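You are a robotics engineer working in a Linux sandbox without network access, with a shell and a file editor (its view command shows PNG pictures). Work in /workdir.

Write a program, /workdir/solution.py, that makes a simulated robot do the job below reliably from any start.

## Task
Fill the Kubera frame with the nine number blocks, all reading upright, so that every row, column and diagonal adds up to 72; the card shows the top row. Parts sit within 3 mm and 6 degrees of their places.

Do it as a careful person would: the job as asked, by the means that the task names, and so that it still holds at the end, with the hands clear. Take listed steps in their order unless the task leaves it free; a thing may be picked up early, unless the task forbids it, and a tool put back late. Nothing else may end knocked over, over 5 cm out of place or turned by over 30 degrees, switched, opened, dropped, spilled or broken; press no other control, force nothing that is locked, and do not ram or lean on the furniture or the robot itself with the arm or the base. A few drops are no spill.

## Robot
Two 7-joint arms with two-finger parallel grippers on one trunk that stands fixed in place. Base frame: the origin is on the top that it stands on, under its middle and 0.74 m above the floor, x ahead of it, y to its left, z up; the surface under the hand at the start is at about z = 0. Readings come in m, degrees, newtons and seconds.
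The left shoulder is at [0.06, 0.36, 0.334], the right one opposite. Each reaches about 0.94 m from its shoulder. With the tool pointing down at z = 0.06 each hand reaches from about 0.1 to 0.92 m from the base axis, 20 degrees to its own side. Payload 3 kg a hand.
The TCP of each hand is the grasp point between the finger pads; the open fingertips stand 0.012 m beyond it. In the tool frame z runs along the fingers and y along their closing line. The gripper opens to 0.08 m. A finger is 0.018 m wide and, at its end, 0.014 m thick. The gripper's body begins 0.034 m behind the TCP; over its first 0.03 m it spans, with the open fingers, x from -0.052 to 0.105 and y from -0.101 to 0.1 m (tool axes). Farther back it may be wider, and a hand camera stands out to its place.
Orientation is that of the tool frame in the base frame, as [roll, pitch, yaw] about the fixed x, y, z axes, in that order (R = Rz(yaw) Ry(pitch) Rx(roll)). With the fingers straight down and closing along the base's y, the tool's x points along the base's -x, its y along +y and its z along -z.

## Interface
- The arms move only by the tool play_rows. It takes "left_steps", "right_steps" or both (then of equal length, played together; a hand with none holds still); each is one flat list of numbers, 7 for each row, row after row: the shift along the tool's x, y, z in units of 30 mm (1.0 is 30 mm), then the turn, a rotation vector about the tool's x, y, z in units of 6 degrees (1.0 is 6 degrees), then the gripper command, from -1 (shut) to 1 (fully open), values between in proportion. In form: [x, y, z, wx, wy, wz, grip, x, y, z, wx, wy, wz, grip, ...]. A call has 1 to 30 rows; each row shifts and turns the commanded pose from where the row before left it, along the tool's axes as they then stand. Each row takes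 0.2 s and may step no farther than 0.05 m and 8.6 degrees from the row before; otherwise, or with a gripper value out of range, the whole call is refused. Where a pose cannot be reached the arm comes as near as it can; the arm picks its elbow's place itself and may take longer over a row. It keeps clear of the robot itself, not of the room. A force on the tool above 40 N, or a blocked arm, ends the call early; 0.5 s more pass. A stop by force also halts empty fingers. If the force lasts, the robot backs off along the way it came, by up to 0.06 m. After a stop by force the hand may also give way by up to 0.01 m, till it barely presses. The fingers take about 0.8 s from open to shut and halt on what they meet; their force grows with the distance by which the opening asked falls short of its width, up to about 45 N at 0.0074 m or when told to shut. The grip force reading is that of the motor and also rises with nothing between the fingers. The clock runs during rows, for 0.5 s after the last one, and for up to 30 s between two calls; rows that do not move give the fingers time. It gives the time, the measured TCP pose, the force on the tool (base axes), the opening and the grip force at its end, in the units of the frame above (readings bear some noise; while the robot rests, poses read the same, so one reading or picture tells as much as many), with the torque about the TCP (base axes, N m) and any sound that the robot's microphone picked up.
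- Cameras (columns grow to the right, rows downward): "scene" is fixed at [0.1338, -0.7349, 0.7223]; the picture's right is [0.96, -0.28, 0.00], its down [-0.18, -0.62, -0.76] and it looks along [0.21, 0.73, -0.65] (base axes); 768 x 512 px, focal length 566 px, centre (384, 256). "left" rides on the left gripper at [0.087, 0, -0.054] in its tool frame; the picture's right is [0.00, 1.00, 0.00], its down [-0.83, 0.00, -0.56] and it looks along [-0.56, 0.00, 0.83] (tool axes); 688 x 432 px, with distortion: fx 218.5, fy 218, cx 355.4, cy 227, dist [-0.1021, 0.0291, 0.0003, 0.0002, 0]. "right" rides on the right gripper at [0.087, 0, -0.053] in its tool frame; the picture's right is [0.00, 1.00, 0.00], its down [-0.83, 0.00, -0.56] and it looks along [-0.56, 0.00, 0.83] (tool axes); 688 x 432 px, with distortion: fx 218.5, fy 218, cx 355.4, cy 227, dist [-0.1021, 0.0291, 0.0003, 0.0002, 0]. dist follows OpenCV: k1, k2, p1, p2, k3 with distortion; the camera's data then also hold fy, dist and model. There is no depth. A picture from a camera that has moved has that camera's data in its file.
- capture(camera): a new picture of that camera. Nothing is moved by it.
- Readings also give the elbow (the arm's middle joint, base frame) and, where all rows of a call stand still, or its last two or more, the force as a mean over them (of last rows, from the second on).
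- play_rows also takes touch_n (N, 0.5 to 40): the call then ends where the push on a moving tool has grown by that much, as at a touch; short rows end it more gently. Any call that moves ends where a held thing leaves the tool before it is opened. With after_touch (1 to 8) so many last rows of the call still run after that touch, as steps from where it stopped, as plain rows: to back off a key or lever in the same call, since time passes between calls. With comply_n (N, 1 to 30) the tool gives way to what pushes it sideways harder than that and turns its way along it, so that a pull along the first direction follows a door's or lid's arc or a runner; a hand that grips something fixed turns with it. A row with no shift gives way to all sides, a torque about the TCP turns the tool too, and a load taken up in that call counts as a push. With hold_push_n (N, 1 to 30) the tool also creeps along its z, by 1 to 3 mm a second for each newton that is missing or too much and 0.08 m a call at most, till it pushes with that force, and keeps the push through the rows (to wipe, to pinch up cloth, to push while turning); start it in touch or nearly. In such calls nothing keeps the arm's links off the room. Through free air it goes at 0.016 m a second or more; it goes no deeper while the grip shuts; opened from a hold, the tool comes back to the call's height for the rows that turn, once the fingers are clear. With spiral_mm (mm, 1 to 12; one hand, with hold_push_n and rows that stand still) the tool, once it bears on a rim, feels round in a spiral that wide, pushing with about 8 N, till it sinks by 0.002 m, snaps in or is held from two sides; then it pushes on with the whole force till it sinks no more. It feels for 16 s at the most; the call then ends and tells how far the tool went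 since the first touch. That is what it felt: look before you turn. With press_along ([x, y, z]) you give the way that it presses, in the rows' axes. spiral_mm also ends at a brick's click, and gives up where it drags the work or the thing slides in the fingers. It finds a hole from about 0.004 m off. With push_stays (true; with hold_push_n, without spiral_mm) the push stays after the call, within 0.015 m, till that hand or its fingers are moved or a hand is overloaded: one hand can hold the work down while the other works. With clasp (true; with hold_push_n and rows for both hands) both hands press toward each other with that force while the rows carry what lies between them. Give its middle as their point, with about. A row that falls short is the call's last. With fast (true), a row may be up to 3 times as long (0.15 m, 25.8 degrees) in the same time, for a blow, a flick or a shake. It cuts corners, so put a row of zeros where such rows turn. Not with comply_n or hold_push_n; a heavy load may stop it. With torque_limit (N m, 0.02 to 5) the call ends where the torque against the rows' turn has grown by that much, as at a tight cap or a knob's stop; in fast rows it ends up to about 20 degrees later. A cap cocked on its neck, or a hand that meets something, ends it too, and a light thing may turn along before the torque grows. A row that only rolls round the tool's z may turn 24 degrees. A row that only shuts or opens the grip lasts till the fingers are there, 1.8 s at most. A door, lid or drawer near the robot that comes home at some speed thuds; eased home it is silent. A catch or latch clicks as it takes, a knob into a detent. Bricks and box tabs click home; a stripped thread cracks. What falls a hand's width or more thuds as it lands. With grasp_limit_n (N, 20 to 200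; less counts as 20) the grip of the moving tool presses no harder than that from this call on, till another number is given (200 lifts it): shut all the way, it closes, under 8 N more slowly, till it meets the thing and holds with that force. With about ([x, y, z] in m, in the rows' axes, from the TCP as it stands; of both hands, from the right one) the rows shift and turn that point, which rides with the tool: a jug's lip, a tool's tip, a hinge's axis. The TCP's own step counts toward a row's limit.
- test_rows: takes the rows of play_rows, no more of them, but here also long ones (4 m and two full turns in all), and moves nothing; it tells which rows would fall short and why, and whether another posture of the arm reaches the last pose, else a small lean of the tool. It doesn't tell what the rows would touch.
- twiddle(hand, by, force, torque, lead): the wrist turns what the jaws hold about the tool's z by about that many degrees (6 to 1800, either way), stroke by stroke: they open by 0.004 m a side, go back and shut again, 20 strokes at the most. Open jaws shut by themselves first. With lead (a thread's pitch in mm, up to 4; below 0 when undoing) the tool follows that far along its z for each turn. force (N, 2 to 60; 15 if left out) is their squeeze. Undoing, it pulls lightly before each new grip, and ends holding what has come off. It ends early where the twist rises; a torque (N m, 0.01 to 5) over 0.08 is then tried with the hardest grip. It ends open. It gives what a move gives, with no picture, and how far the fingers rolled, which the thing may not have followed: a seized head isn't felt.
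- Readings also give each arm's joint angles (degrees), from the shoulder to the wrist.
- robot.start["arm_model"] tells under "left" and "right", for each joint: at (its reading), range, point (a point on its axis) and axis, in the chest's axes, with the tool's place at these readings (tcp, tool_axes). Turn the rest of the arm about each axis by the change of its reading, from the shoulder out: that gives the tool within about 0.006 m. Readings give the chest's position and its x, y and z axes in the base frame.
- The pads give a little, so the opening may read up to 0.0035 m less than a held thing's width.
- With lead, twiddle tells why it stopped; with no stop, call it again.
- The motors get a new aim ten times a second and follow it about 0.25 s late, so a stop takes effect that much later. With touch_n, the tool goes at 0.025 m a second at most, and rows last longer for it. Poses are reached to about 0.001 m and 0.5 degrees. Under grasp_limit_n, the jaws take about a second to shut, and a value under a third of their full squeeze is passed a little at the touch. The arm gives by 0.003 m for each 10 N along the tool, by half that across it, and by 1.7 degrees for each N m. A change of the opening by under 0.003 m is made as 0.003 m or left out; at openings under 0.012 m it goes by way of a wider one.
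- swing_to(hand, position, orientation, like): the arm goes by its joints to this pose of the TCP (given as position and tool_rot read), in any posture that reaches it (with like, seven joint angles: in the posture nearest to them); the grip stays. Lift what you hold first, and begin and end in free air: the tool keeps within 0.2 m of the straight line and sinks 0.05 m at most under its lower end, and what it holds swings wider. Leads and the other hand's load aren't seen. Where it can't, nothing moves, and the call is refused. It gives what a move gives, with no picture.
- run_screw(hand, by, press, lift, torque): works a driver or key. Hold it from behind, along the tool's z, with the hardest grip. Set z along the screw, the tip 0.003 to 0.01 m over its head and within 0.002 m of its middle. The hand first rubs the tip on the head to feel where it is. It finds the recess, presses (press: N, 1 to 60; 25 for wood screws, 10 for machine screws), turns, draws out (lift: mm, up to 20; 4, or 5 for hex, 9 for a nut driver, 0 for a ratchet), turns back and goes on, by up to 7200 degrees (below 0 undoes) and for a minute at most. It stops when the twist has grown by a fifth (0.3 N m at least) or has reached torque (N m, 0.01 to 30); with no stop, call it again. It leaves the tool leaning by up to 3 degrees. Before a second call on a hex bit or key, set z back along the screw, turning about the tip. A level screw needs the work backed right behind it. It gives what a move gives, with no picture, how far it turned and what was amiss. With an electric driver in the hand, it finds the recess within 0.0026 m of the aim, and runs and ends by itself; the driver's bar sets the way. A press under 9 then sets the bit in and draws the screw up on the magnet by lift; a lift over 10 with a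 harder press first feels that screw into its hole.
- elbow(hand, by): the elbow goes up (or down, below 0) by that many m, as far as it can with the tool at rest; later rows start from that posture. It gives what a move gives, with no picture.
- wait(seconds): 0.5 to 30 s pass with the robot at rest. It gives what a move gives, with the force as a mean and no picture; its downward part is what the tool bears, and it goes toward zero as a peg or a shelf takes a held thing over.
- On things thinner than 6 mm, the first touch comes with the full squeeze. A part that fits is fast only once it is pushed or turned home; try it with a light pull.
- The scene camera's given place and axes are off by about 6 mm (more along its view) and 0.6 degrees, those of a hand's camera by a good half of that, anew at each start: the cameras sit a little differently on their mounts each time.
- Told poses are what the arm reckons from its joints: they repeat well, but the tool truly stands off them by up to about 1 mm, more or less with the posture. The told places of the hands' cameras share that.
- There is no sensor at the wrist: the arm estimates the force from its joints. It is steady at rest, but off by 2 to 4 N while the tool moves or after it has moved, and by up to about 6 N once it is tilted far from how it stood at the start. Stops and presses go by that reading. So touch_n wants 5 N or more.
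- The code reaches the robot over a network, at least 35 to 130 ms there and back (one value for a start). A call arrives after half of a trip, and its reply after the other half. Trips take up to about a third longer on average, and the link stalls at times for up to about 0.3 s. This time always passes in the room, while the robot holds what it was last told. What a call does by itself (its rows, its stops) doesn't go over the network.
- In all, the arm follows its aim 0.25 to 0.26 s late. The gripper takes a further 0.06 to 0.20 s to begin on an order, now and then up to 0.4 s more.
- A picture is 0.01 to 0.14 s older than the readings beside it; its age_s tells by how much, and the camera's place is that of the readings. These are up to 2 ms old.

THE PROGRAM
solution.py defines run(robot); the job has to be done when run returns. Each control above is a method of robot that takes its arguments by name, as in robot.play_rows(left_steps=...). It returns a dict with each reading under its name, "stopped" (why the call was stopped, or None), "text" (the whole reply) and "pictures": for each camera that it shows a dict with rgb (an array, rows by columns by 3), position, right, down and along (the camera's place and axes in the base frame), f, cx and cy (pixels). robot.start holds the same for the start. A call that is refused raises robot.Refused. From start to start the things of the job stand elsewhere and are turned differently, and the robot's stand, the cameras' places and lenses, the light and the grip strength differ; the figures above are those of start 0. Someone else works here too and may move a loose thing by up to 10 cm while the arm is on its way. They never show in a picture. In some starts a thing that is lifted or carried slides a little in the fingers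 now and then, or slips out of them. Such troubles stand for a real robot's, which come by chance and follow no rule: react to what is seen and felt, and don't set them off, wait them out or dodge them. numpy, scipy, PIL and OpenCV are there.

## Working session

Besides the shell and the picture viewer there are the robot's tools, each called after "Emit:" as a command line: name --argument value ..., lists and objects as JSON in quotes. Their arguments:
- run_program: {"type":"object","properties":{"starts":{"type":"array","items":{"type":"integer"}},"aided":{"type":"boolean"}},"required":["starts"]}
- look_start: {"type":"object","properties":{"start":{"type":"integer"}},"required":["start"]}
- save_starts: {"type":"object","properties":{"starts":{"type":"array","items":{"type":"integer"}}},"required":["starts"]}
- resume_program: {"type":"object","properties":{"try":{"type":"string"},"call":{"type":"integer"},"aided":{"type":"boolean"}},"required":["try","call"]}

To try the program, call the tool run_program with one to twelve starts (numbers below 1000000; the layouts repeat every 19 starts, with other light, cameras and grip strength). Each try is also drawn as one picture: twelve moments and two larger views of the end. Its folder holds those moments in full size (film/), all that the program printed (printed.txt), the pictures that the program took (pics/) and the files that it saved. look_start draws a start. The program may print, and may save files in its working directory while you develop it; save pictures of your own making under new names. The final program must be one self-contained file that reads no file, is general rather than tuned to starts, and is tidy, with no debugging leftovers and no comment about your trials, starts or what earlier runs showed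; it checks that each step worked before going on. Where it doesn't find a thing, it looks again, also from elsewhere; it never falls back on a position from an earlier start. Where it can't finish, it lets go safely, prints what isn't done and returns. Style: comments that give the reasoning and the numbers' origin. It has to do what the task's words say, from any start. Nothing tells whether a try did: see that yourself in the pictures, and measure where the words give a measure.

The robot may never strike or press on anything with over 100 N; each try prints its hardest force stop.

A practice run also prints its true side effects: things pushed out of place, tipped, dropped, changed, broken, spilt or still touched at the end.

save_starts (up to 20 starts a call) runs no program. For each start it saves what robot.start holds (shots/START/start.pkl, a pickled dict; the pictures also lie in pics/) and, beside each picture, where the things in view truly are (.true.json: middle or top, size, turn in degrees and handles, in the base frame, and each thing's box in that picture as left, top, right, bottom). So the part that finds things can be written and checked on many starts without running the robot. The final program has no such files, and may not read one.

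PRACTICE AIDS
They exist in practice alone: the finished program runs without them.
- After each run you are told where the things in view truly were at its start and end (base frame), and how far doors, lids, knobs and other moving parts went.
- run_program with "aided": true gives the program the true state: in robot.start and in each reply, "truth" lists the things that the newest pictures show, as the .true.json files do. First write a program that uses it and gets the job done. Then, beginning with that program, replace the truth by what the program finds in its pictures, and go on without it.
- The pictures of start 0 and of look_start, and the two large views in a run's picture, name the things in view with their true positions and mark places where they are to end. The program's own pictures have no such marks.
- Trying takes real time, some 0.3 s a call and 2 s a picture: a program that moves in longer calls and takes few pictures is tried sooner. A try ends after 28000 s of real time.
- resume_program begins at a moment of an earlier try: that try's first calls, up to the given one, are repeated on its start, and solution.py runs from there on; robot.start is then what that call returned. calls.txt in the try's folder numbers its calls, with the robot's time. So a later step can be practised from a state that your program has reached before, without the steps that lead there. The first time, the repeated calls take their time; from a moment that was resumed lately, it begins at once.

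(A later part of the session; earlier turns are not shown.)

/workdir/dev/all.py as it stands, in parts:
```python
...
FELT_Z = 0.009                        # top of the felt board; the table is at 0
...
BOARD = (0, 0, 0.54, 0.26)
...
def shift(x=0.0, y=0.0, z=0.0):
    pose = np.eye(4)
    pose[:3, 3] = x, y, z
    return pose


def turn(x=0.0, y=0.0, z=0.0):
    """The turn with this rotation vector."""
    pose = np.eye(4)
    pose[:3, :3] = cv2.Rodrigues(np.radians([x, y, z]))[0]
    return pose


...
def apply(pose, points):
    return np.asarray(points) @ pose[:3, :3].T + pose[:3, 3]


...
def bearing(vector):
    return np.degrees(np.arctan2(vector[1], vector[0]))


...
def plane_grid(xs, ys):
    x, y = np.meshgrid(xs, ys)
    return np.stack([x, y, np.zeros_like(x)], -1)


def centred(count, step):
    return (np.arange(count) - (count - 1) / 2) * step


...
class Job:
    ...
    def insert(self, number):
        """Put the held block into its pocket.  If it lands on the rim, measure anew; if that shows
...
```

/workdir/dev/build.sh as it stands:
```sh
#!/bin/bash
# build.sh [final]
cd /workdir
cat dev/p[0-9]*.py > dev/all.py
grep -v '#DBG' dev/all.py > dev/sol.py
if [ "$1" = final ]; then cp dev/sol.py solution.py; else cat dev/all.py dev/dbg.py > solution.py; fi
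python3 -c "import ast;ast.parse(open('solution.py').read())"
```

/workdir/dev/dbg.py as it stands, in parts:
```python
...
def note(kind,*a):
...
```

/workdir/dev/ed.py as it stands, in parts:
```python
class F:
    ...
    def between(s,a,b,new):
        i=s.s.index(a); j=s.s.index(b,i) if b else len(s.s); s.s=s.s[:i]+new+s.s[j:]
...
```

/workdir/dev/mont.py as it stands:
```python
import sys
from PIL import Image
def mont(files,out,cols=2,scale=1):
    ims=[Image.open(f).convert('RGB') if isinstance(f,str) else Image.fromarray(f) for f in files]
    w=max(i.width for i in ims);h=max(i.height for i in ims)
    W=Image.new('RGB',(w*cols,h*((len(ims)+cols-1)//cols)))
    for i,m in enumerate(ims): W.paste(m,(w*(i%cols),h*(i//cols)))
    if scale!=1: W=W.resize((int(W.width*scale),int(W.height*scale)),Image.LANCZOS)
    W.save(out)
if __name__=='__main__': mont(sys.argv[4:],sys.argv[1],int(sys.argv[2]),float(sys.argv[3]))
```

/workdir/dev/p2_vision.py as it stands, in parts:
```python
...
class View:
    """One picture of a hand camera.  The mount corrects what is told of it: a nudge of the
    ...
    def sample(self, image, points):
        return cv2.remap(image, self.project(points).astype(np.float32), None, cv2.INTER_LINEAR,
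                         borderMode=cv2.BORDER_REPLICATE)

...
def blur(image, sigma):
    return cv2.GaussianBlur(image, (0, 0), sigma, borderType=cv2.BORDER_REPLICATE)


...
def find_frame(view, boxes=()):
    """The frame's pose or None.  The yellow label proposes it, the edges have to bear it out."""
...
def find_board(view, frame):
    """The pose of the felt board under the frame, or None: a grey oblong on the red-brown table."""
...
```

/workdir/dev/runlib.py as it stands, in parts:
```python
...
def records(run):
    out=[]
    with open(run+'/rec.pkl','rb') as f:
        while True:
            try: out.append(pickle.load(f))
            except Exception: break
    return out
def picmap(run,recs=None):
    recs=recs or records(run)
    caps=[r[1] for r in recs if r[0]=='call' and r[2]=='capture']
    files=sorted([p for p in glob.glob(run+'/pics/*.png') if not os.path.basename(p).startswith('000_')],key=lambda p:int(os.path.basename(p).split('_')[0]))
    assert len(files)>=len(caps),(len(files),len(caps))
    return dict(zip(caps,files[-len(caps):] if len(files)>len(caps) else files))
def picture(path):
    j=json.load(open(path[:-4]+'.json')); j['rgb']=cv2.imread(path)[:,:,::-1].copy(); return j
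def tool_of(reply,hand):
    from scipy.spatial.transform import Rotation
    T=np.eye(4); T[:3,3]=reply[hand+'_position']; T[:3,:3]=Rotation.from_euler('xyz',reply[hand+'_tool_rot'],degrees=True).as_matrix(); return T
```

```bash
cd /workdir && sed -n 330,640p dev/p4_job.py; cat dev/dbg.py
```

```text
            return np.inf
        cost = 12 * self.cells[move.number].count(1) + 4 * (move.depth == SHALLOW) + abs(move.lean) / 12
        cost += 1.2 * (arm is not self.arm) + 3 * self.failures[move] + 3 * (move.side % 90 != 0)
        cost += max(arm.strain(tool), arm.strain(hover_over(tool)))
        if not move.direct:
            return cost + 4
        return cost + max(arm.strain(self.place_of(move.number, lift) @ inverse(block) @ tool) for lift in (0, CARRY))

    def moves(self):
        """All ways to move a loose block, the best first."""
        moves = [Move(*choice, direct) for direct, step, leans in ((True, 90, SEATING_LEANS), (False, 45, ALL_LEANS))
                 for choice in itertools.product(self.loose, HANDS, range(0, 360, step), leans, (DEEP, SHALLOW))]
        costs = {move: self.cost(move) for move in moves}
        return sorted((move for move in moves if costs[move] < np.inf), key=costs.get)

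    def lifted(self, tool, held):
        """The pose straight above a grip from which the block can be carried off."""
        middle = block_box(tool @ held).pose[2, 3]
        return shift(z=max(0.03, FRAME_Z + CARRY + BLOCK_HEIGHT / 2 - middle)) @ tool

    def rehearsals(self, move):
        """Poses along the whole of a move, for each of a few ends to which nothing is in its way."""
        arm, number = self.arms[move.hand], move.number
        first = grip_pose(move, self.loose[number])
        held = inverse(first) @ self.loose[number]
        if self.approach_opening(move) is None:
            return
        if move.direct:
            lift = self.release_lift(number, held)
            ends = [] if lift is None else [self.place_of(number, lift) @ inverse(held)]
        else:
            ends = itertools.islice(self.resting_places(arm, number, held), 0, 12, 3)
        for last in ends:
            there = self.route(arm, arm.aim, hover_over(first))
            across = self.route(arm, self.lifted(first, held), self.lifted(last, held), held, number)
            if there and across:
                yield thinned(there, 12) + [first], [self.lifted(first, held)] + thinned(across, 12) + [last]

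    def choose(self):
        """The best move that is clear and in reach, with its arm made ready; None if there is none."""
        for move in self.moves():
            arm = self.arms[move.hand]
            if any(self.rehearsals(move)):
                self.take_over(move.hand)
                for fetch, carry in self.rehearsals(move):
                    if arm.reaches(fetch + carry):
                        return move
                    if not arm.reaches(fetch):
                        break
                self.failures[move] += 1
        return None

    # ----- handling a block

    def pick(self, move):
        """Grip the block and lift it.  It is looked at afresh, since it may have been moved."""
        arm, number = self.arm, move.number
        expected = self.loose[number]
        self.travel(hover_over(grip_pose(move, expected)))
        arm.set_opening(BLOCK + 2 * FINGER_GAPS[0])
        if number not in self.note_blocks(arm.look()):
            self.lose(number, expected)
        if number not in self.loose or not near(expected, self.loose[number], 0.025, 12):
            raise Setback(f"block {number} is not where it was")
        opening = self.approach_opening(move)
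        if opening is None:
            raise Setback(f"there is no room to grip block {number} that way")
        block = self.loose[number]
        tool = grip_pose(move, block)
        self.lose(number, block)
        arm.set_opening(opening)
        arm.move([hover_over(tool), tool], 0.005, touch_n=TOUCH)
        arm.set_opening(0)
        arm.held = inverse(tool) @ block
        if not arm.grips_block():
            raise Setback(f"the fingers did not close on block {number}")
        self.measure_held(arm.look(), number)
        arm.move([self.lifted(tool, arm.held)], 0.015)

    def measure_held(self, view, number):
        """See how the block sits in the fingers.  False if its number cannot be read."""
        pose = read_held(view, self.arm.held, number)
        if pose is not None:
            note('held', self, view, Reading(number, pose, 1))  #DBG
            self.arm.held = inverse(view.tool) @ pose
        return pose is not None

    def measure_at_pocket(self, number):
        """Measure the held block and the frame in one picture, so that the camera's errors cancel.
        False if the frame is not where it was."""
        view = self.arm.look()
        if not self.measure_held(view, number):
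            raise Setback(f"block {number} cannot be read in the fingers")
        frame, share = fit_frame(view, level(self.frame, FRAME_Z), (5, 3, 1.5), FRAME_DOUBT, self.view_blockers(view))
        note('frame', frame[:3, 3] * 1000, rotation_vector(turn(z=90) @ frame), share)  #DBG
        if share > 0.55:
            self.frame = frame
        return share > 0.55

    def bring_over_pocket(self, number):
        """Carry the block to 6 mm above its pocket and measure it there."""
        arm = self.arm
        for _ in range(3):
            self.travel(self.place_of(number, CARRY) @ inverse(arm.held))
            if self.measure_at_pocket(number):
                if self.release_lift(number, arm.held) is None:
                    raise Setback(f"block {number} cannot be seated from this grip")
                down = [self.place_of(number, lift) @ inverse(arm.held) for lift in (CARRY - 0.005, 0.006)]
                if arm.play(down, 0.005, touch_n=TOUCH) and self.measure_at_pocket(number):
                    return
                arm.move([self.lifted(arm.aim, arm.held)], 0.015)
            self.refind_frame()
        raise Setback(f"block {number} could not be brought to its pocket")

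    def line_up(self, number, offset):
        """Bring the block's foot to 1.5 mm above its pocket; False if it touches something.  The
        joints stick by some tenths of a mm, so each correction ends in the same plain descent."""
        arm = self.arm
        aim = goal = self.place_of(number, 0.0015) @ shift(*offset) @ inverse(arm.held)
        for gain in (0.7, 0.5, 0.4, 0.4):
            if not arm.play([shift(z=0.004) @ aim, aim], 0.002, touch_n=TOUCH):
                return False
            error = inverse(goal @ arm.held) @ arm.tool @ arm.held
            sideways = apply(error, (0, 0, -BLOCK_HEIGHT))[:2]
            note('lineup', sideways * 1000, rotation_vector(error))  #DBG
            if np.abs(sideways).max() < 0.0003 and abs(rotation_vector(error)[2]) < 0.4:
                break
            miss = inverse(arm.tool) @ goal
            aim = aim @ shift(*miss[:3, 3] * gain) @ turn(*rotation_vector(miss) * gain)
        return True

    def foot_lift(self):
        return (inverse(self.frame) @ self.arm.tool @ self.arm.held)[2, 3] - BLOCK_HEIGHT

    def feed_in(self, number):
        """Lower the block till it can be let go.  False if it came down on the rim instead."""
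        arm, lift = self.arm, self.release_lift(number, self.arm.held)
        if lift is None:
            raise Setback(f"block {number} cannot be seated from this grip")
        arm.play([shift(z=min(lift, -PROBE) - self.foot_lift()) @ arm.aim], 0.001, touch_n=6)
        note('entry', lift, self.foot_lift() * 1000, arm.force)  #DBG
        # On the rim the block may also have given way in the fingers, so look before letting go.
        if self.foot_lift() > -0.6 * PROBE or not self.measure_held(arm.look(), number):
            return False
        if self.foot_lift() > -0.55 * PROBE or slant((arm.tool @ arm.held)[:3, 2]) > 3:
            return False
        if self.foot_lift() < lift - 0.0003:
            arm.play([shift(z=lift - self.foot_lift()) @ arm.aim])
        return True

    def insert(self, number):
        """Put the held block into its pocket.  If it lands on the rim, measure anew; if that shows
        nothing amiss, try 0.6 mm to each side, a little more than the pocket's play."""
        arm = self.arm
        offsets = sorted(itertools.product((0, -0.0006, 0.0006), repeat=2), key=length)
        self.bring_over_pocket(number)
        for _ in range(len(offsets)):
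            tried = self.place_of(number) @ inverse(arm.held)
            if self.line_up(number, offsets[0]) and self.feed_in(number):
                self.let_go(RELEASE_OPENING, 0.032)
                self.lose(number, self.place_of(number))
                return
            arm.move([shift(z=max(0.003, 0.006 - self.foot_lift())) @ arm.aim], 0.003)
            if not self.measure_at_pocket(number):
                arm.move([self.lifted(arm.aim, arm.held)], 0.015)
                self.bring_over_pocket(number)
            if near(tried, self.place_of(number) @ inverse(arm.held), 0.0008, 1):
                offsets.pop(0)
        raise Setback(f"block {number} does not enter its pocket")

    def let_go(self, opening, rise):
        arm = self.arm
        arm.held = None
        arm.set_opening(opening)
        way = hover_over(arm.aim)[:3, 3] - arm.aim[:3, 3]
        arm.move([shift(*way * rise / HOVER) @ arm.aim], 0.012)

    def press(self, number):
        """Press the block down with the shut fingers, as the card asks.  It counts as seated if
        they find it at the right height and it then reads right."""
        arm = self.arm
        arm.set_opening(0)
        top = self.place_of(number)[:3, 3]
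        tips = [apply(arm.aim, (x, 0, FINGERTIP)) for x in (-0.009, 0.009)]
        contact = np.mean(tips, 0) if slant(-arm.aim[:3, 2]) < 5 else min(tips, key=lambda tip: tip[2])
        tool = shift(*(top - contact)) @ arm.aim
        if arm.play([shift(z=0.014) @ tool, shift(z=0.002) @ tool], 0.003, touch_n=TOUCH):
            arm.play([shift(z=-0.0035) @ tool], 0.0007, touch_n=TOUCH)
        height = arm.tool[2, 3] - tool[2, 3]
        note('press', height * 1000, arm.force)  #DBG
        arm.move([shift(z=0.045) @ tool], 0.02)
        if height > 0.0015 or not self.reads_seated(arm.look(), number):
            raise Setback(f"block {number} is not seated")
        self.seated.add(number)

    def set_down(self, number):
        """Put the held block on free felt, and see how it has come to lie."""
        arm = self.arm
        for tool in itertools.islice(self.resting_places(arm, number, arm.held), 60):
            poses = self.route(arm, arm.aim, self.lifted(tool, arm.held), arm.held)
            if poses and arm.reaches(thinned(poses, 20) + [tool]):
                arm.move(poses)
                self.lower_and_let_go(number)
                self.note_blocks(arm.look())
                return
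        raise Setback(f"there is no free place for block {number}")

    def lower_and_let_go(self, number):
        """Lower the held block till it touches, slowly for the last 10 mm, and open."""
        arm = self.arm
        self.measure_held(arm.look(), number)
        gap = clearance([block_box(arm.tool @ arm.held)], [GROUND])
        if arm.play([shift(z=min(0, 0.01 - gap)) @ arm.aim], 0.004, touch_n=TOUCH):
            arm.play([shift(z=-0.0125) @ arm.aim], 0.0012, touch_n=6)
        self.lose(number, arm.tool @ arm.held)
        self.let_go(min(FULL_OPENING, arm.opening + 2 * FINGER_GAPS[0]), HOVER)

    def recover(self, number):
        """After a setback: get the hand up and empty."""
        arm = self.arm
        arm.aim = arm.tool
        if arm.grips_block():
            arm.move([self.lifted(arm.aim, arm.held)], 0.015)
            self.set_down(number)
            return
        if arm.held is not None:
            self.lose(number, arm.tool @ arm.held)
        opening = min(FULL_OPENING, arm.opening + 0.008) if arm.opening > 0.005 else 0
        self.let_go(opening, max(0.01, 0.11 - arm.aim[2, 3]))
        arm.set_opening(FULL_OPENING)

    # ----- the whole

    def confirm(self):
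        """A last look at the frame: keep as seated only what reads right in its pocket."""
        unseen = set(self.seated)
        view = self.refind_frame()
        for change in (0, 90, -90):
            if change and unseen:
                view = self.look_at(self.frame[:3, 3], 0.2, self.arm.heading(self.arm.aim)[0] + change)
            unseen = {number for number in unseen if not (view and self.reads_seated(view, number))}
        for number in unseen:
            self.lose(number, self.place_of(number))
        return not unseen

    def work(self):
        """One block a round, with rounds to spare for setbacks and for blocks that need two grips."""
        self.first_look()
        move, upset, fresh_starts = None, False, 3
        for _ in range(45):
            try:
                if upset and self.arm:
                    self.recover(move and move.number)
                move, upset = None, False
                if len(self.seated) == len(NUMBERS) and self.confirm():
                    return
                if self.missing() & set(self.lost):
                    self.survey()
                move = self.choose()
                note('MOVE', move)  #DBG
                if move:
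                    self.pick(move)
                    if move.direct:
                        self.insert(move.number)
                        self.press(move.number)
                    else:
                        self.set_down(move.number)
                elif fresh_starts:
                    fresh_starts -= 1
                    self.start_afresh()
                else:
                    raise GiveUp("the other blocks cannot be found or reached")
            except Setback as setback:
                print(f"Setback: {setback}.")
                note('SETBACK', setback)  #DBG
                self.failures[move] += 0.5
                upset = True
        raise GiveUp("there were too many setbacks")

    def start_afresh(self):
        """Forget the loose blocks and look for them all."""
        if self.arm.calibrated:
            self.park()
        self.take_over("left")
        if self.seated or self.loose:
            self.refind_frame()
        self.loose.clear()
        self.failures.clear()
        self.survey()

    def withdraw(self):
        """End with the hands empty and clear of everything."""
        if self.arm:
            self.arm.aim = self.arm.tool
            if self.arm.grips_block():
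                self.lower_and_let_go(None)
            self.arm.held = None
            self.park()


def run(robot):
    robot = Recorder(robot)  #DBG
    job = Job(robot)
    for step in (job.work, job.withdraw):
        try:
            step()
        except (GiveUp, Setback, robot.Refused) as trouble:
            print(f"Cannot go on: {trouble}.")
    undone = sorted(set(NUMBERS) - job.seated)
    print(f"Not done: blocks {undone} are not in their pockets." if undone else "The square is complete.")


import pickle as _pk, time as _tm
_LOG=open('dbg.txt','w'); _REC=open('rec.pkl','wb'); _S={'truth':{},'n':0}
_NAMES=dict(white=20,pink=21,blue=22,orange=23,yellow=24,green=25,purple=26,red=27,black=28)
def _f(a):
    if isinstance(a,np.ndarray): return '['+' '.join('%.2f'%v for v in a.ravel())+']'
    if isinstance(a,float): return '%.3f'%a
    return str(a)
def _w(*a): print(*map(_f,a),file=_LOG,flush=True)
def note(kind,*a):
    if kind=='blocks':
        job,found=a; out=[]
        for n,r in sorted(found.items()):
            t=_S['truth'].get(n); c=block_box(r.pose).pose[:3,3]
            out.append(f"{n}{'S' if n in job.seated else ''}:{r.score:.2f}"+(f",e{length(c-t['centre'])*1e3:.0f}" if t else f",({c[0]*1e3:.0f},{c[1]*1e3:.0f},{c[2]*1e3:.0f})" if n not in job.seated else '')+(f",T{slant(r.pose[:3,2]):.0f}" if slant(r.pose[:3,2])>1 else ''))
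        _w('  blocks',*out,'missing',sorted(job.missing()))
    elif kind=='first':
        j=a[0]; _w('  first',*[None if T is None else np.r_[T[:2,3]*1e3,bearing(T[:3,0])] for T in (j.card,j.frame,j.board)],bool(j.cells))
    elif kind=='held':
        job,view,r=a; H=inverse(view.tool)@r.pose; _w('  held',r.number,r.score,H[:3,3]*1e3,'change',(H[:3,3]-job.arm.held[:3,3])*1e3,rotation_vector(H@inverse(job.arm.held)))
        _pk.dump(('held',_S['n'],job.arm.hand,job.arm.mount,r.number,job.arm.held,H,job.frame,job.block_boxes()and[tuple(b) for b in job.block_boxes()]),_REC)
    elif kind=='seated':
        job,n,r=a
        if r: E=inverse(job.place_of(n))@r.pose; _w('  seated',n,r.number,r.score,E[:3,3]*1e3,rotation_vector(E))
        else: _w('  seated',n,None)
    else: _w(('' if kind.isupper() else '  ')+kind,*a)
class Recorder:
    def __init__(s,robot):
        s.r=robot; s.start=dict(robot.start); s.Refused=robot.Refused
        if not s.start.get('pictures') or 'left' not in s.start['pictures'] or 'right' not in s.start['pictures']: s.start['pictures']={h:s.capture(camera=h)['pictures'][h] for h in HANDS}
        _pk.dump(('cams',{h:Arm(s,h).camera_on_tool for h in HANDS}),_REC)
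    def __getattr__(s,name):
        def call(**k):
            _S['n']+=1
            try: r=getattr(s.r,name)(**k)
            except s.Refused as e: _w('  REFUSED',name,e); raise
            for t in r.get('truth') or []:
                key=_NAMES.get(t['name'].split()[0],t['name']); o=_S['truth'].get(key); _S['truth'][key]=t
                if o and (isinstance(key,str) or t['centre'][2]<.03 and o['centre'][2]<.03 and length(np.subtract(o['centre'],t['centre']))>.006) and length(np.subtract(o['centre'],t['centre']))>.0015: _w('  TRUTH moved',key,o['centre'],t['centre'],t.get('yaw'))
            _pk.dump(('call',_S['n'],name,k,{a:b for a,b in r.items() if a!='pictures'}),_REC); _REC.flush()
            if name=='test_rows':
                if 'short' in r['text']: _w('  #%d test'%_S['n'],r['text'][:230])
            elif name=='capture': _w('  #%d pic'%_S['n'])
            else:
                h='left' if 'left_steps' in k or k.get('hand')=='left' else 'right'
                extra=[l for l in r['text'].split('\n') if not l.startswith(('left_','right_','t:','chest','left joints','right joints'))]
                _w('    #%d'%_S['n'],name if name!='play_rows' else '',h[0],'t',r['t'],r[h+'_position'],r[h+'_opening'],r[h+'_wrist_force'],[round(v) for v in r[h+'_joint angles']])
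                if extra: _w('  #%d NOTE'%_S['n'],*extra)
            return r
        return call
```

```bash
cd /workdir && ls runs | tail -20; cat runs/010_start124/dbg.txt | cut -c1-220 | grep -v '^    #' ; ls runs/010_start124 runs/010_start124/pics; cat dev/show.py dev/runlib.py; tail -90 solution.py | head -120
```

```text
002_start18
004_start0
005_start0
006_start0
006_start19
006_start38
007_start0
007_start13
008_start13
009_start12
009_start13
009_start15
009_start17
009_start18
009_start2
010_start100
010_start102
010_start124
010_start38
  #7 pic
  first [513.88 -40.11 -88.19] [323.16 -82.97 -90.18] None True
  #9 pic
  first [513.88 -40.11 -88.19] [324.83 -83.18 -90.04] None True
  #11 pic
  first [513.88 -40.11 -88.19] [323.14 -82.45 -90.10] None True
  #13 pic
  first [513.88 -40.11 -88.19] [322.64 -82.89 -90.33] None True
  #15 pic
  first [513.88 -40.11 -88.19] [324.41 -83.36 -90.19] None True
  #17 pic
  first [513.88 -40.11 -88.19] [325.19 -82.56 -89.98] None True
  #19 pic
  first [513.88 -40.11 -88.19] [323.05 -82.33 -90.14] None True
  #21 pic
  first [513.88 -40.11 -88.19] [324.35 -83.36 -90.06] None True
runs/010_start124:
calls.txt
dbg.txt
film
film.png
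pics
printed.txt
rec.pkl
solution.py

runs/010_start124/pics:
000_left.json
000_left.png
000_right.json
000_right.png
000_scene.json
000_scene.png
008_left.json
008_left.png
011_left.json
011_left.png
013_left.json
013_left.png
016_left.json
016_left.png
018_left.json
018_left.png
021_left.json
021_left.png
023_left.json
023_left.png
026_left.json
026_left.png
"""show.py [crop] run:call ...  -> /tmp/m.png"""
import sys; sys.path.insert(0,'/workdir/dev')
from runlib import *
from mont import mont
a=sys.argv[1:]; crop=a[0]=='crop'; a=a[crop:]; fs=[]
for i,x in enumerate(a):
    run,n=x.split(':'); m=picmap('/workdir/runs/'+run); k=min((k for k in m if k>=int(n))); im=cv2.imread(m[k])
    if crop: im=im[130:410,215:495].copy()
    cv2.putText(im,f'{run[4:]}:{k}',(4,14),0,.45,(0,255,255),1); cv2.imwrite(f'/tmp/c{i:02d}.png',im); fs.append(f'/tmp/c{i:02d}.png')
mont(fs,'/tmp/m.png',min(len(fs),4 if crop else 2 if len(fs)<5 else 3),1.3 if crop else 1 if len(fs)<5 else .85)
import pickle, glob, json, re, sys, os
import numpy as np, cv2
sys.path.insert(0,'/workdir/dev')
def records(run):
    out=[]
    with open(run+'/rec.pkl','rb') as f:
        while True:
            try: out.append(pickle.load(f))
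            except Exception: break
    return out
def picmap(run,recs=None):
    recs=recs or records(run)
    caps=[r[1] for r in recs if r[0]=='call' and r[2]=='capture']
    files=sorted([p for p in glob.glob(run+'/pics/*.png') if not os.path.basename(p).startswith('000_')],key=lambda p:int(os.path.basename(p).split('_')[0]))
    assert len(files)>=len(caps),(len(files),len(caps))
    return dict(zip(caps,files[-len(caps):] if len(files)>len(caps) else files))
def picture(path):
    j=json.load(open(path[:-4]+'.json')); j['rgb']=cv2.imread(path)[:,:,::-1].copy(); return j
def tool_of(reply,hand):
    from scipy.spatial.transform import Rotation
    T=np.eye(4); T[:3,3]=reply[hand+'_position']; T[:3,:3]=Rotation.from_euler('xyz',reply[hand+'_tool_rot'],degrees=True).as_matrix(); return T
    undone = sorted(set(NUMBERS) - job.seated)
    print(f"Not done: blocks {undone} are not in their pockets." if undone else "The square is complete.")


import pickle as _pk, time as _tm
_LOG=open('dbg.txt','w'); _REC=open('rec.pkl','wb'); _S={'truth':{},'n':0}
_NAMES=dict(white=20,pink=21,blue=22,orange=23,yellow=24,green=25,purple=26,red=27,black=28)
def _f(a):
    if isinstance(a,np.ndarray): return '['+' '.join('%.2f'%v for v in a.ravel())+']'
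    if isinstance(a,float): return '%.3f'%a
    return str(a)
def _w(*a): print(*map(_f,a),file=_LOG,flush=True)
def note(kind,*a):
    if kind=='blocks':
        job,found=a; out=[]
        for n,r in sorted(found.items()):
            t=_S['truth'].get(n); c=block_box(r.pose).pose[:3,3]
            out.append(f"{n}{'S' if n in job.seated else ''}:{r.score:.2f}"+(f",e{length(c-t['centre'])*1e3:.0f}" if t else f",({c[0]*1e3:.0f},{c[1]*1e3:.0f},{c[2]*1e3:.0f})" if n not in job.seated else '')+(f",T{slant(r.pose[:3,2]):.0f}" if slant(r.pose[:3,2])>1 else ''))
        _w('  blocks',*out,'missing',sorted(job.missing()))
    elif kind=='first':
        j=a[0]; _w('  first',*[None if T is None else np.r_[T[:2,3]*1e3,bearing(T[:3,0])] for T in (j.card,j.frame,j.board)],bool(j.cells))
    elif kind=='held':
        job,view,r=a; H=inverse(view.tool)@r.pose; _w('  held',r.number,r.score,H[:3,3]*1e3,'change',(H[:3,3]-job.arm.held[:3,3])*1e3,rotation_vector(H@inverse(job.arm.held)))
        _pk.dump(('held',_S['n'],job.arm.hand,job.arm.mount,r.number,job.arm.held,H,job.frame,job.block_boxes()and[tuple(b) for b in job.block_boxes()]),_REC)
    elif kind=='seated':
        job,n,r=a
        if r: E=inverse(job.place_of(n))@r.pose; _w('  seated',n,r.number,r.score,E[:3,3]*1e3,rotation_vector(E))
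        else: _w('  seated',n,None)
    else: _w(('' if kind.isupper() else '  ')+kind,*a)
class Recorder:
    def __init__(s,robot):
        s.r=robot; s.start=dict(robot.start); s.Refused=robot.Refused
        if not s.start.get('pictures') or 'left' not in s.start['pictures'] or 'right' not in s.start['pictures']: s.start['pictures']={h:s.capture(camera=h)['pictures'][h] for h in HANDS}
        _pk.dump(('cams',{h:Arm(s,h).camera_on_tool for h in HANDS}),_REC)
    def __getattr__(s,name):
        def call(**k):
            _S['n']+=1
            try: r=getattr(s.r,name)(**k)
            except s.Refused as e: _w('  REFUSED',name,e); raise
            for t in r.get('truth') or []:
                key=_NAMES.get(t['name'].split()[0],t['name']); o=_S['truth'].get(key); _S['truth'][key]=t
                if o and (isinstance(key,str) or t['centre'][2]<.03 and o['centre'][2]<.03 and length(np.subtract(o['centre'],t['centre']))>.006) and length(np.subtract(o['centre'],t['centre']))>.0015: _w('  TRUTH moved',key,o['centre'],t['centre'],t.get('yaw'))
            _pk.dump(('call',_S['n'],name,k,{a:b for a,b in r.items() if a!='pictures'}),_REC); _REC.flush()
            if name=='test_rows':
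                if 'short' in r['text']: _w('  #%d test'%_S['n'],r['text'][:230])
            elif name=='capture': _w('  #%d pic'%_S['n'])
            else:
                h='left' if 'left_steps' in k or k.get('hand')=='left' else 'right'
                extra=[l for l in r['text'].split('\n') if not l.startswith(('left_','right_','t:','chest','left joints','right joints'))]
                _w('    #%d'%_S['n'],name if name!='play_rows' else '',h[0],'t',r['t'],r[h+'_position'],r[h+'_opening'],r[h+'_wrist_force'],[round(v) for v in r[h+'_joint angles']])
                if extra: _w('  #%d NOTE'%_S['n'],*extra)
            return r
        return call

def run(robot):
    robot=Recorder(robot); job=Job(robot); job.first_look(); job.start_afresh()
    rng=np.random.default_rng(int(robot.start['left_position'][0]*1e4))
    for i in range(3):
      try:
        move=job.choose(); note('MOVE',move); job.pick(move); arm=job.arm
        if not move.direct: job.set_down(move.number); continue
        job.bring_over_pocket(move.number); a=rng.uniform(0,6.3); off=np.array([np.cos(a),np.sin(a)])*(.001+.0004*i); note('offset',off*1e3)
        job.line_up(move.number,off)
        if not job.feed_in(move.number):
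            r=robot.play_rows(**arm.steps([arm.aim]),hold_push_n=8,spiral_mm=2.5,press_along=(-arm.aim[2,:3]).tolist()); arm.take(r); arm.aim=arm.tool
            job.measure_at_pocket(move.number); note('after spiral',job.foot_lift()*1e3,r['stopped'])
        job.let_go(RELEASE_OPENING,.032); job.press(move.number)
      except Setback as e: note('SETBACK',e); job.recover(move.number); job.survey()
    todo=list(job.loose); dropped={}
    for n in todo:
      try:
        mv=[m for m in job.moves() if m.number==n and not m.direct and m.side%90==0 and m.depth==DEEP]; mv.sort(key=lambda m:(m.hand!=job.arm.hand,-m.lean))
        orig=job.moves; job.moves=lambda:mv; move=job.choose(); job.moves=orig
        if not move: continue
        note('MOVE',move); job.pick(move); arm=job.arm
        for _ in range(60):
            p=apply(job.frame,(rng.uniform(-.14,.14),rng.uniform(-.08,.08),0)); T=shift(*p[:2],.125)@turn(z=rng.uniform(-180,180))@DOWN@turn(y=rng.uniform(-40,0))
            poses=job.route(arm,shift(z=.04)@arm.aim,T,arm.held) if arm.strain(T)<1 else None
            if poses and arm.reaches(thinned(poses,15)): break
        arm.move(poses); arm.held=None; arm.set_opening(.08); arm.move([shift(z=.04)@arm.aim]); dropped[n]=p
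      except Setback as e: note('SETBACK',e); job.recover(n)
    job.note_blocks=None; job.loose={}; job.refind_frame()
    for n in dropped:
        c=np.array(_S['truth'][n]['centre']); spot=np.r_[c[:2]+rng.uniform(-.04,.04,2),.03]; arm=job.arm
        middle=bearing(spot-arm.shoulder)-45*SIDE[arm.hand]; calls=[]
        for ch in (100,0,-100):
            try:
                if job.look_at(spot,.22,middle+ch,(0,10,25)): calls.append(_S['n'])
            except Setback as e: note('SETBACK',e)
        _pk.dump(('tumble',n,spot,calls,job.frame,{k:job.place_of(k) for k in job.seated},_S['truth'][n]),_REC); _REC.flush()
```

```bash
cd /workdir && cp solution.py dev/explore010.py && bash dev/build.sh && python3 dev/show.py 010_start124:7 010_start124:9 010_start124:17 010_start124:21
```

```text
(no output)
```

View /tmp/m.png

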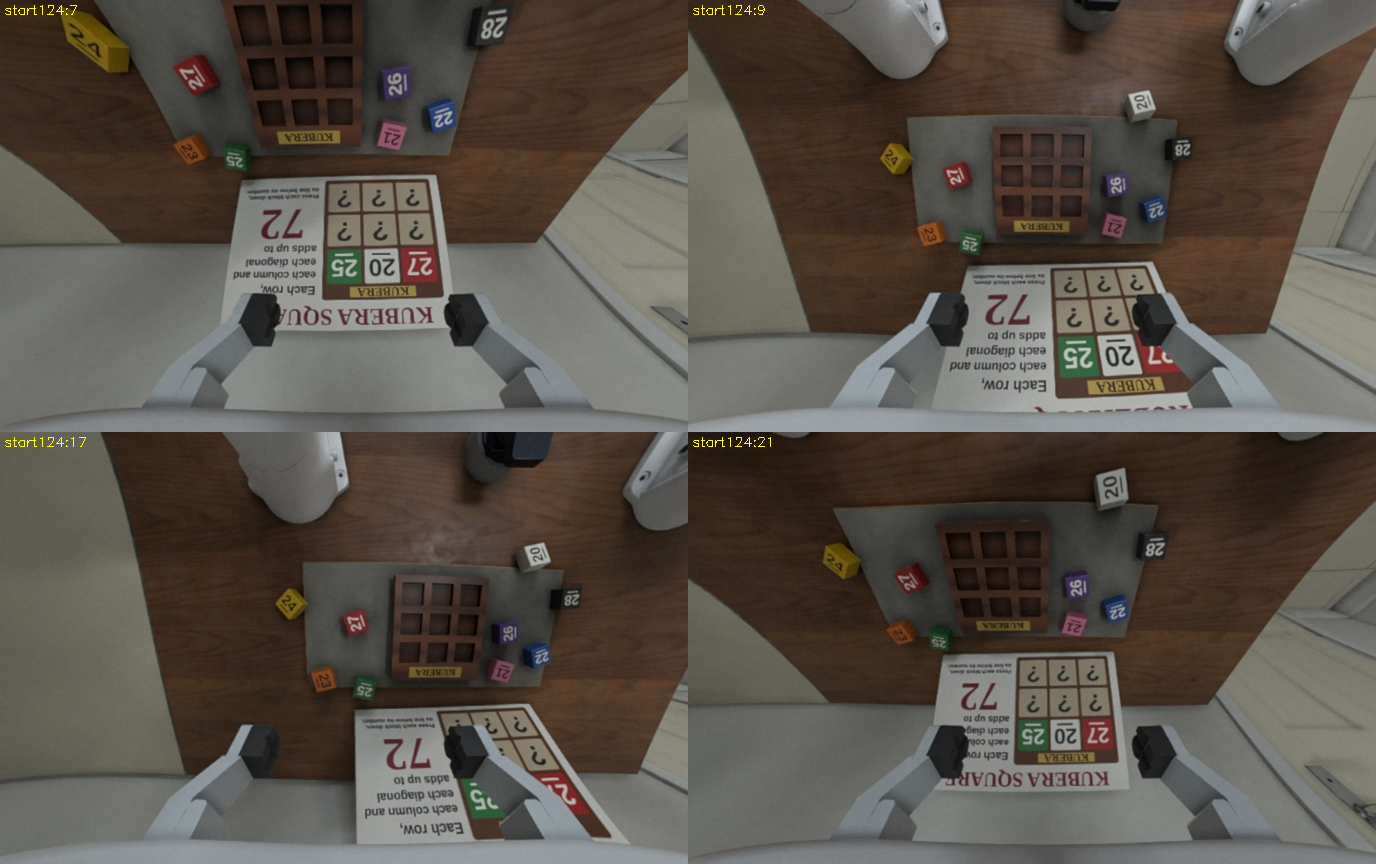

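```bash
cd /workdir && cat dev/ev.py | head -60; cat dev/ed.py; for r in runs/0*; do echo $r $(grep -c first $r/dbg.txt 2>/dev/null) $(grep first $r/dbg.txt 2>/dev/null| tail -1); done; python3 - <<'E'
import json,glob
for s in range(19):
    for p in glob.glob(f'/workdir/shots/{s}/pics/*scene*.true.json'):
        j=json.load(open(p)); t=j if isinstance(j,list) else j.get('things',j)
        print(s,[(x['name'][:6],x.get('centre') or x.get('top'),x.get('yaw')) for x in t if 'block' not in x['name']])
E
```

```text
"""evaluate find_blocks on aided runs:  ev.py module step runs..."""
import sys; sys.path.insert(0,'/workdir/dev')
from runlib import *
import importlib,time
from multiprocessing import Pool
cv2.setNumThreads(1)
S=importlib.import_module(sys.argv[1]); import sol
NAMES=dict(white=20,pink=21,blue=22,orange=23,yellow=24,green=25,purple=26,red=27,black=28)
def items(run):
    recs=records(run); m=picmap(run,recs); mounts={}
    for l in open(run+'/dbg.txt'):
        if l.startswith('  mount'): mounts[l.split()[1]]=np.array(re.search(r'\[(.*?)\]',l).group(1).split(),float)
    last=None
    for r in recs:
        if r[0]=='cams': cams=r[1]
        if r[0]!='call': continue
        if 'left_position' in r[4]: last=r[4]
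        if r[2]=='capture' and last and r[3]['camera'] in mounts and 'truth' in r[4]:
            h=r[3]['camera']
            yield run,r[1],m[r[1]],mounts[h],tool_of(last,h),last[h+'_opening'],None if '007_' in run else cams[h],{NAMES[t['name'].split()[0]]:t for t in r[4]['truth'] if 'number block' in t['name']}
def mkview(it):
    run,n,p,mount,T,op,cam,truth=it; pic=picture(p)
    if cam is None: cam=sol.inverse(T)@sol.camera_pose(pic)
    return S.View(pic,mount,T,op) if sys.argv[1]=='sol_v1' else S.View(pic,T,op,cam,mount)
def one(it):
    run,n,p,mount,T,op,cam,truth=it; v=mkview(it); t0=time.time(); F=S.find_blocks(v); dt=time.time()-t0; out=[]
    poses={k:S.shift(*t['centre'])@S.turn(z=t['yaw'])@S.shift(z=.015) for k,t in truth.items()}
    for k,P in poses.items():
        sight=v.eye-P[:3,3]; plain=S.length(sight)<.35 and S.unit(sight)[2]>.5 and v.sees(S.apply(P,S.FACE[::14,::14]),[S.block_box(Q) for j,Q in poses.items() if j!=k]+S.FIXTURES).all() and P[2,3]<.07
        if k in F:
            e=S.length(S.block_box(F[k].pose).pose[:3,3]-truth[k]['centre']); out.append(('ok' if e<.012 and abs(S.wrap(S.bearing(F[k].pose[:3,0])-truth[k]['yaw']))<8 else 'bad',run[5:],n,k,round(e*1e3,1),round(float(F[k].score),2),truth[k]['tilt'],round(S.length(sight),2)))
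        elif plain: out.append(('miss',run[5:],n,k,truth[k]['tilt'],round(S.length(sight),2),round(S.unit(sight)[2],2),round(P[2,3],3)))
    for k in F:
        if k not in poses: out.append(('false',run[5:],n,k,round(float(F[k].score),2),F[k].pose[:3,3].round(3)))
    return out,dt
if __name__=='__main__':
    its=[it for run in sys.argv[3:] for it in items(run) if not .037<it[5]<.0425][::int(sys.argv[2])]
    with Pool(os.cpu_count()) as p: R=p.map(one,its)
    O=[o for r,_ in R for o in r]; ok=[o for o in O if o[0]=='ok']
    print(len(its),'pics, time',np.mean([d for _,d in R]).round(2),{k:sum(o[0]==k for o in O) for k in ('ok','miss','bad','false')},'scores',np.percentile([o[5] for o in ok],[0,1,5,50]),'err',np.percentile([o[4] for o in ok],[50,90,99]))
    for o in [o for o in O if o[0]!='ok'][:25]: print(*o)
class F:
    def __init__(s,p): s.p='/workdir/dev/'+p; s.s=open(s.p).read()
    def rep(s,a,b,cnt=1):
        assert a in s.s,a
        s.s=s.s.replace(a,b) if cnt==0 else s.s.replace(a,b,cnt)
    def between(s,a,b,new):
        i=s.s.index(a); j=s.s.index(b,i) if b else len(s.s); s.s=s.s[:i]+new+s.s[j:]
    def __enter__(s): return s
    def __exit__(s,t,*a):
        if t is None: open(s.p,'w').write(s.s)
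runs/002_start18
runs/004_start0
runs/005_start0
runs/006_start0
runs/006_start19
runs/006_start38
runs/007_start0 2 first [506.48 -84.65 -87.93] [324.17 -82.36 -90.00] [336.63 -86.01 90.00] True
runs/007_start13 2 first [514.78 -130.06 -88.28] [326.78 -179.74 -89.81] [337.45 -175.98 90.00] True
runs/008_start13 0
runs/009_start12 2 first [443.53 -161.16 -91.99] [257.94 -106.50 -89.85] [283.07 -98.45 90.00] True
runs/009_start13 2 first [514.77 -129.48 -88.46] [326.71 -179.81 -89.67] [336.40 -176.00 90.00] True
runs/009_start15 2 first [401.84 115.25 -88.45] [219.18 4.20 -88.82] [227.53 5.03 90.00] True
runs/009_start17 2 first [446.59 -126.83 -93.11] [274.59 -184.25 -89.90] [287.70 -181.72 90.00] True
runs/009_start18 2 first [503.21 -98.03 -89.92] [385.92 -71.54 88.61] [330.01 -80.42 90.00] True
runs/009_start2 2 first [487.03 -227.17 -92.85] [318.75 -189.02 -90.17] [331.49 -187.69 90.00] True
runs/010_start100 5 #93 NOTE the left tool went since the first touch: [-0.0001, 0.0006, -0.011] stopped in row 1 (left hand): it sank and bears again, or is held from two sides; the commanded pose is now the measured one
runs/010_start102 4 #85 NOTE the left tool went since the first touch: [-0.0017, 0.0004, -0.0119] stopped in row 1 (left hand): it sank and bears again, or is held from two sides; the commanded pose is now the measured one
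runs/010_start124 8 first [513.88 -40.11 -88.19] [324.35 -83.36 -90.06] None True
runs/010_start38 4 #92 NOTE the left tool went since the first touch: [-0.0002, 0.0013, -0.0107] stopped in row 1 (left hand): it sank and bears again, or is held from two sides; the commanded pose is now the measured one
0 [('kubera', [0.335, -0.085, 0.021], -90.0), ('number', [0.605, -0.083, 0.133], -88.0), ('grey f', [0.335, -0.085, 0.005], -90.0)]
1 [('kubera', [0.335, -0.185, 0.021], -90.0), ('number', [0.593, -0.248, 0.133], -94.0), ('grey f', [0.335, -0.185, 0.005], -90.0)]
2 [('kubera', [0.326, -0.188, 0.021], -90.0), ('number', [0.582, -0.228, 0.133], -92.0), ('grey f', [0.326, -0.188, 0.005], -90.0)]
3 [('kubera', [0.285, -0.185, 0.021], -90.0), ('number', [0.566, -0.255, 0.133], -90.0), ('grey f', [0.285, -0.185, 0.005], -90.0)]
4 [('kubera', [0.368, -0.073, 0.021], -90.0), ('number', [0.6, -0.035, 0.133], -88.0), ('grey f', [0.336, -0.068, 0.005], -90.0)]
5 [('kubera', [0.335, 0.015, 0.021], -90.0), ('number', [0.592, 0.098, 0.133], -90.0), ('grey f', [0.335, 0.015, 0.005], -90.0)]
6 [('kubera', [0.335, -0.135, 0.021], -90.0), ('number', [0.602, -0.123, 0.133], -90.0), ('grey f', [0.335, -0.135, 0.005], -90.0)]
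7 [('kubera', [0.285, -0.085, 0.021], -90.0), ('number', [0.56, -0.064, 0.133], -92.0), ('grey f', [0.285, -0.085, 0.005], -90.0)]
8 [('kubera', [0.287, -0.078, 0.021], -92.0), ('number', [0.554, 0.011, 0.133], -90.0), ('grey f', [0.287, -0.078, 0.005], -92.0)]
9 [('kubera', [0.328, -0.123, 0.021], -90.0), ('number', [0.593, -0.131, 0.133], -89.0), ('grey f', [0.328, -0.123, 0.005], -90.0)]
10 [('kubera', [0.335, -0.085, 0.021], -90.0), ('number', [0.612, -0.038, 0.133], -89.0), ('grey f', [0.335, -0.085, 0.005], -90.0)]
11 [('kubera', [0.328, -0.089, 0.021], -88.0), ('number', [0.595, -0.089, 0.133], -87.0), ('grey f', [0.328, -0.089, 0.005], -88.0)]
12 [('kubera', [0.27, -0.107, 0.021], -90.0), ('number', [0.543, -0.165, 0.133], -93.0), ('grey f', [0.285, -0.1, 0.005], -89.0)]
13 [('kubera', [0.335, -0.185, 0.021], -90.0), ('number', [0.61, -0.132, 0.133], -89.0), ('grey f', [0.335, -0.185, 0.005], -90.0)]
14 [('kubera', [0.291, -0.142, 0.021], -91.0), ('number', [0.553, -0.165, 0.133], -87.0), ('grey f', [0.291, -0.142, 0.005], -91.0)]
15 [('kubera', [0.237, 0.001, 0.021], -89.0), ('number', [0.509, 0.113, 0.133], -89.0), ('door l', [0.672, 0.861, 0.281], None)]
16 [('kubera', [0.335, 0.015, 0.021], -90.0), ('number', [0.608, -0.023, 0.133], -92.0), ('grey f', [0.335, 0.015, 0.005], -90.0)]
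17 [('kubera', [0.285, -0.185, 0.021], -90.0), ('number', [0.545, -0.133, 0.133], -93.0), ('grey f', [0.285, -0.185, 0.005], -90.0)]
18 [('kubera', [0.374, -0.074, 0.021], 88.0), ('number', [0.603, -0.101, 0.133], -90.0), ('grey f', [0.335, -0.085, 0.005], -90.0)]
```

```bash
cd /workdir/dev && python3 - <<'E'
from ed import F
with F('p2_vision.py') as f:
    f.between('def find_board','def calibrate','''def find_board(view, frame):
    """The pose of the felt board under the frame, or None: along each of its four sides, grey felt
    has to meet the red-brown table."""
    red, green, _ = np.moveaxis(blur(view.rgb, 1), 2, 0)
    redness = np.minimum(np.abs(red - green) / (red + green + 10), 0.2)
    half = np.array([*BOARD[2:], 0]) / 2
    outward = np.array([(1, 0, 0), (-1, 0, 0), (0, 1, 0), (0, -1, 0)])[:, None]
    sides = half * (outward + np.cross(outward, (0, 0, 1)) * centred(15, 0.12)[:, None])
    places = plane_grid(centred(73, 0.005), centred(21, 0.005)).reshape(-1, 1, 3)
    fits = []
    for heading in range(0, 180, 2):
        plane = shift(*frame[:2, 3], FELT_Z) @ turn(z=heading)
        table, felt = (view.sample(redness, apply(plane, places + (sides + gap * outward).reshape(-1, 3)))
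                       for gap in (0.005, -0.005))
        steps = (table - felt).reshape(len(places), 4, -1).mean(2)
        best = steps.mean(1).argmax()
        fits.append((steps[best].mean(), steps[best].min(), plane @ shift(*places[best, 0])))
    _, weakest, board = max(fits, key=lambda fit: fit[0])
    note('board', _, weakest)  #DBG
    return board if weakest > 0.03 else None


''')
E
cd .. && bash dev/build.sh && cat > dev/t8.py <<'E'
import sys; sys.path.insert(0,'/workdir/dev')
from runlib import *
import time
import all as S
S.note=lambda *a: print('   ',[round(float(x),3) if not isinstance(x,str) else x for x in a],end=' ')
for run in sorted(glob.glob('/workdir/runs/009*')+glob.glob('/workdir/runs/010*')):
    recs=records(run); m=picmap(run,recs); k=0
    for r in recs:
        if r[0]=='cams': cams=r[1]
        if r[0]!='call': continue
        if 'left_position' in r[4]: last=r[4]
        if r[2]=='capture':
            k+=1
            if k>(8 if '124' in run else 2): break
            v=S.View(picture(m[r[1]]),tool_of(last,'left'),.08,cams['left'],np.zeros(7))
            f=S.find_frame(v); t=time.time()
            b=S.find_board(v,f) if f is not None else None
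            print(run[14:],k,f is not None,None if b is None else (b[:2,3].round(3),round(S.bearing(b[:3,0]))),round(time.time()-t,1))
E
OMP_NUM_THREADS=1 python3 dev/t8.py
```

```text
    ['board', 0.079, 0.007] 009_start12 1 True None 0.8
    ['board', 0.099, 0.051] 009_start12 2 True (array([ 0.283, -0.096]), 90) 0.9
    ['board', 0.082, 0.017] 009_start13 1 True None 0.9
    ['board', 0.081, 0.059] 009_start13 2 True (array([ 0.337, -0.18 ]), 90) 0.8
    ['board', 0.065, 0.022] 009_start15 1 True None 0.9
    ['board', 0.11, 0.083] 009_start15 2 True (array([0.229, 0.005]), 92) 0.9
    ['board', 0.067, 0.013] 009_start17 1 True None 0.9
    ['board', 0.092, 0.06] 009_start17 2 True (array([ 0.29 , -0.184]), 90) 0.9
    ['board', 0.049, -0.001] 009_start18 1 True None 0.9
    ['board', 0.083, 0.049] 009_start18 2 True (array([ 0.336, -0.082]), 90) 0.9
    ['board', 0.071, -0.009] 009_start2 1 True None 0.8
    ['board', 0.098, 0.078] 009_start2 2 True (array([ 0.334, -0.189]), 90) 0.9
    ['board', 0.076, -0.001] 010_start100 1 True None 0.8
    ['board', 0.095, 0.086] 010_start100 2 True (array([0.334, 0.019]), 90) 0.8
    ['board', 0.059, 0.013] 010_start102 1 True None 0.8
    ['board', 0.091, 0.065] 010_start102 2 True (array([ 0.292, -0.083]), 90) 0.8
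    ['board', 0.079, 0.014] 010_start124 1 True None 0.8
    ['board', 0.101, 0.092] 010_start124 2 True (array([ 0.335, -0.083]), 90) 0.8
    ['board', 0.065, -0.003] 010_start124 3 True None 0.8
    ['board', 0.063, 0.002] 010_start124 4 True None 0.8
    ['board', 0.111, 0.082] 010_start124 5 True (array([ 0.339, -0.083]), 90) 0.8
    ['board', 0.092, 0.072] 010_start124 6 True (array([ 0.34 , -0.083]), 90) 0.8
    ['board', 0.054, 0.012] 010_start124 7 True None 0.9
    ['board', 0.111, 0.063] 010_start124 8 True (array([ 0.339, -0.083]), 90) 0.8
    ['board', 0.078, 0.002] 010_start38 1 True None 0.8
    ['board', 0.105, 0.096] 010_start38 2 True (array([ 0.33 , -0.086]), 90) 0.8
```

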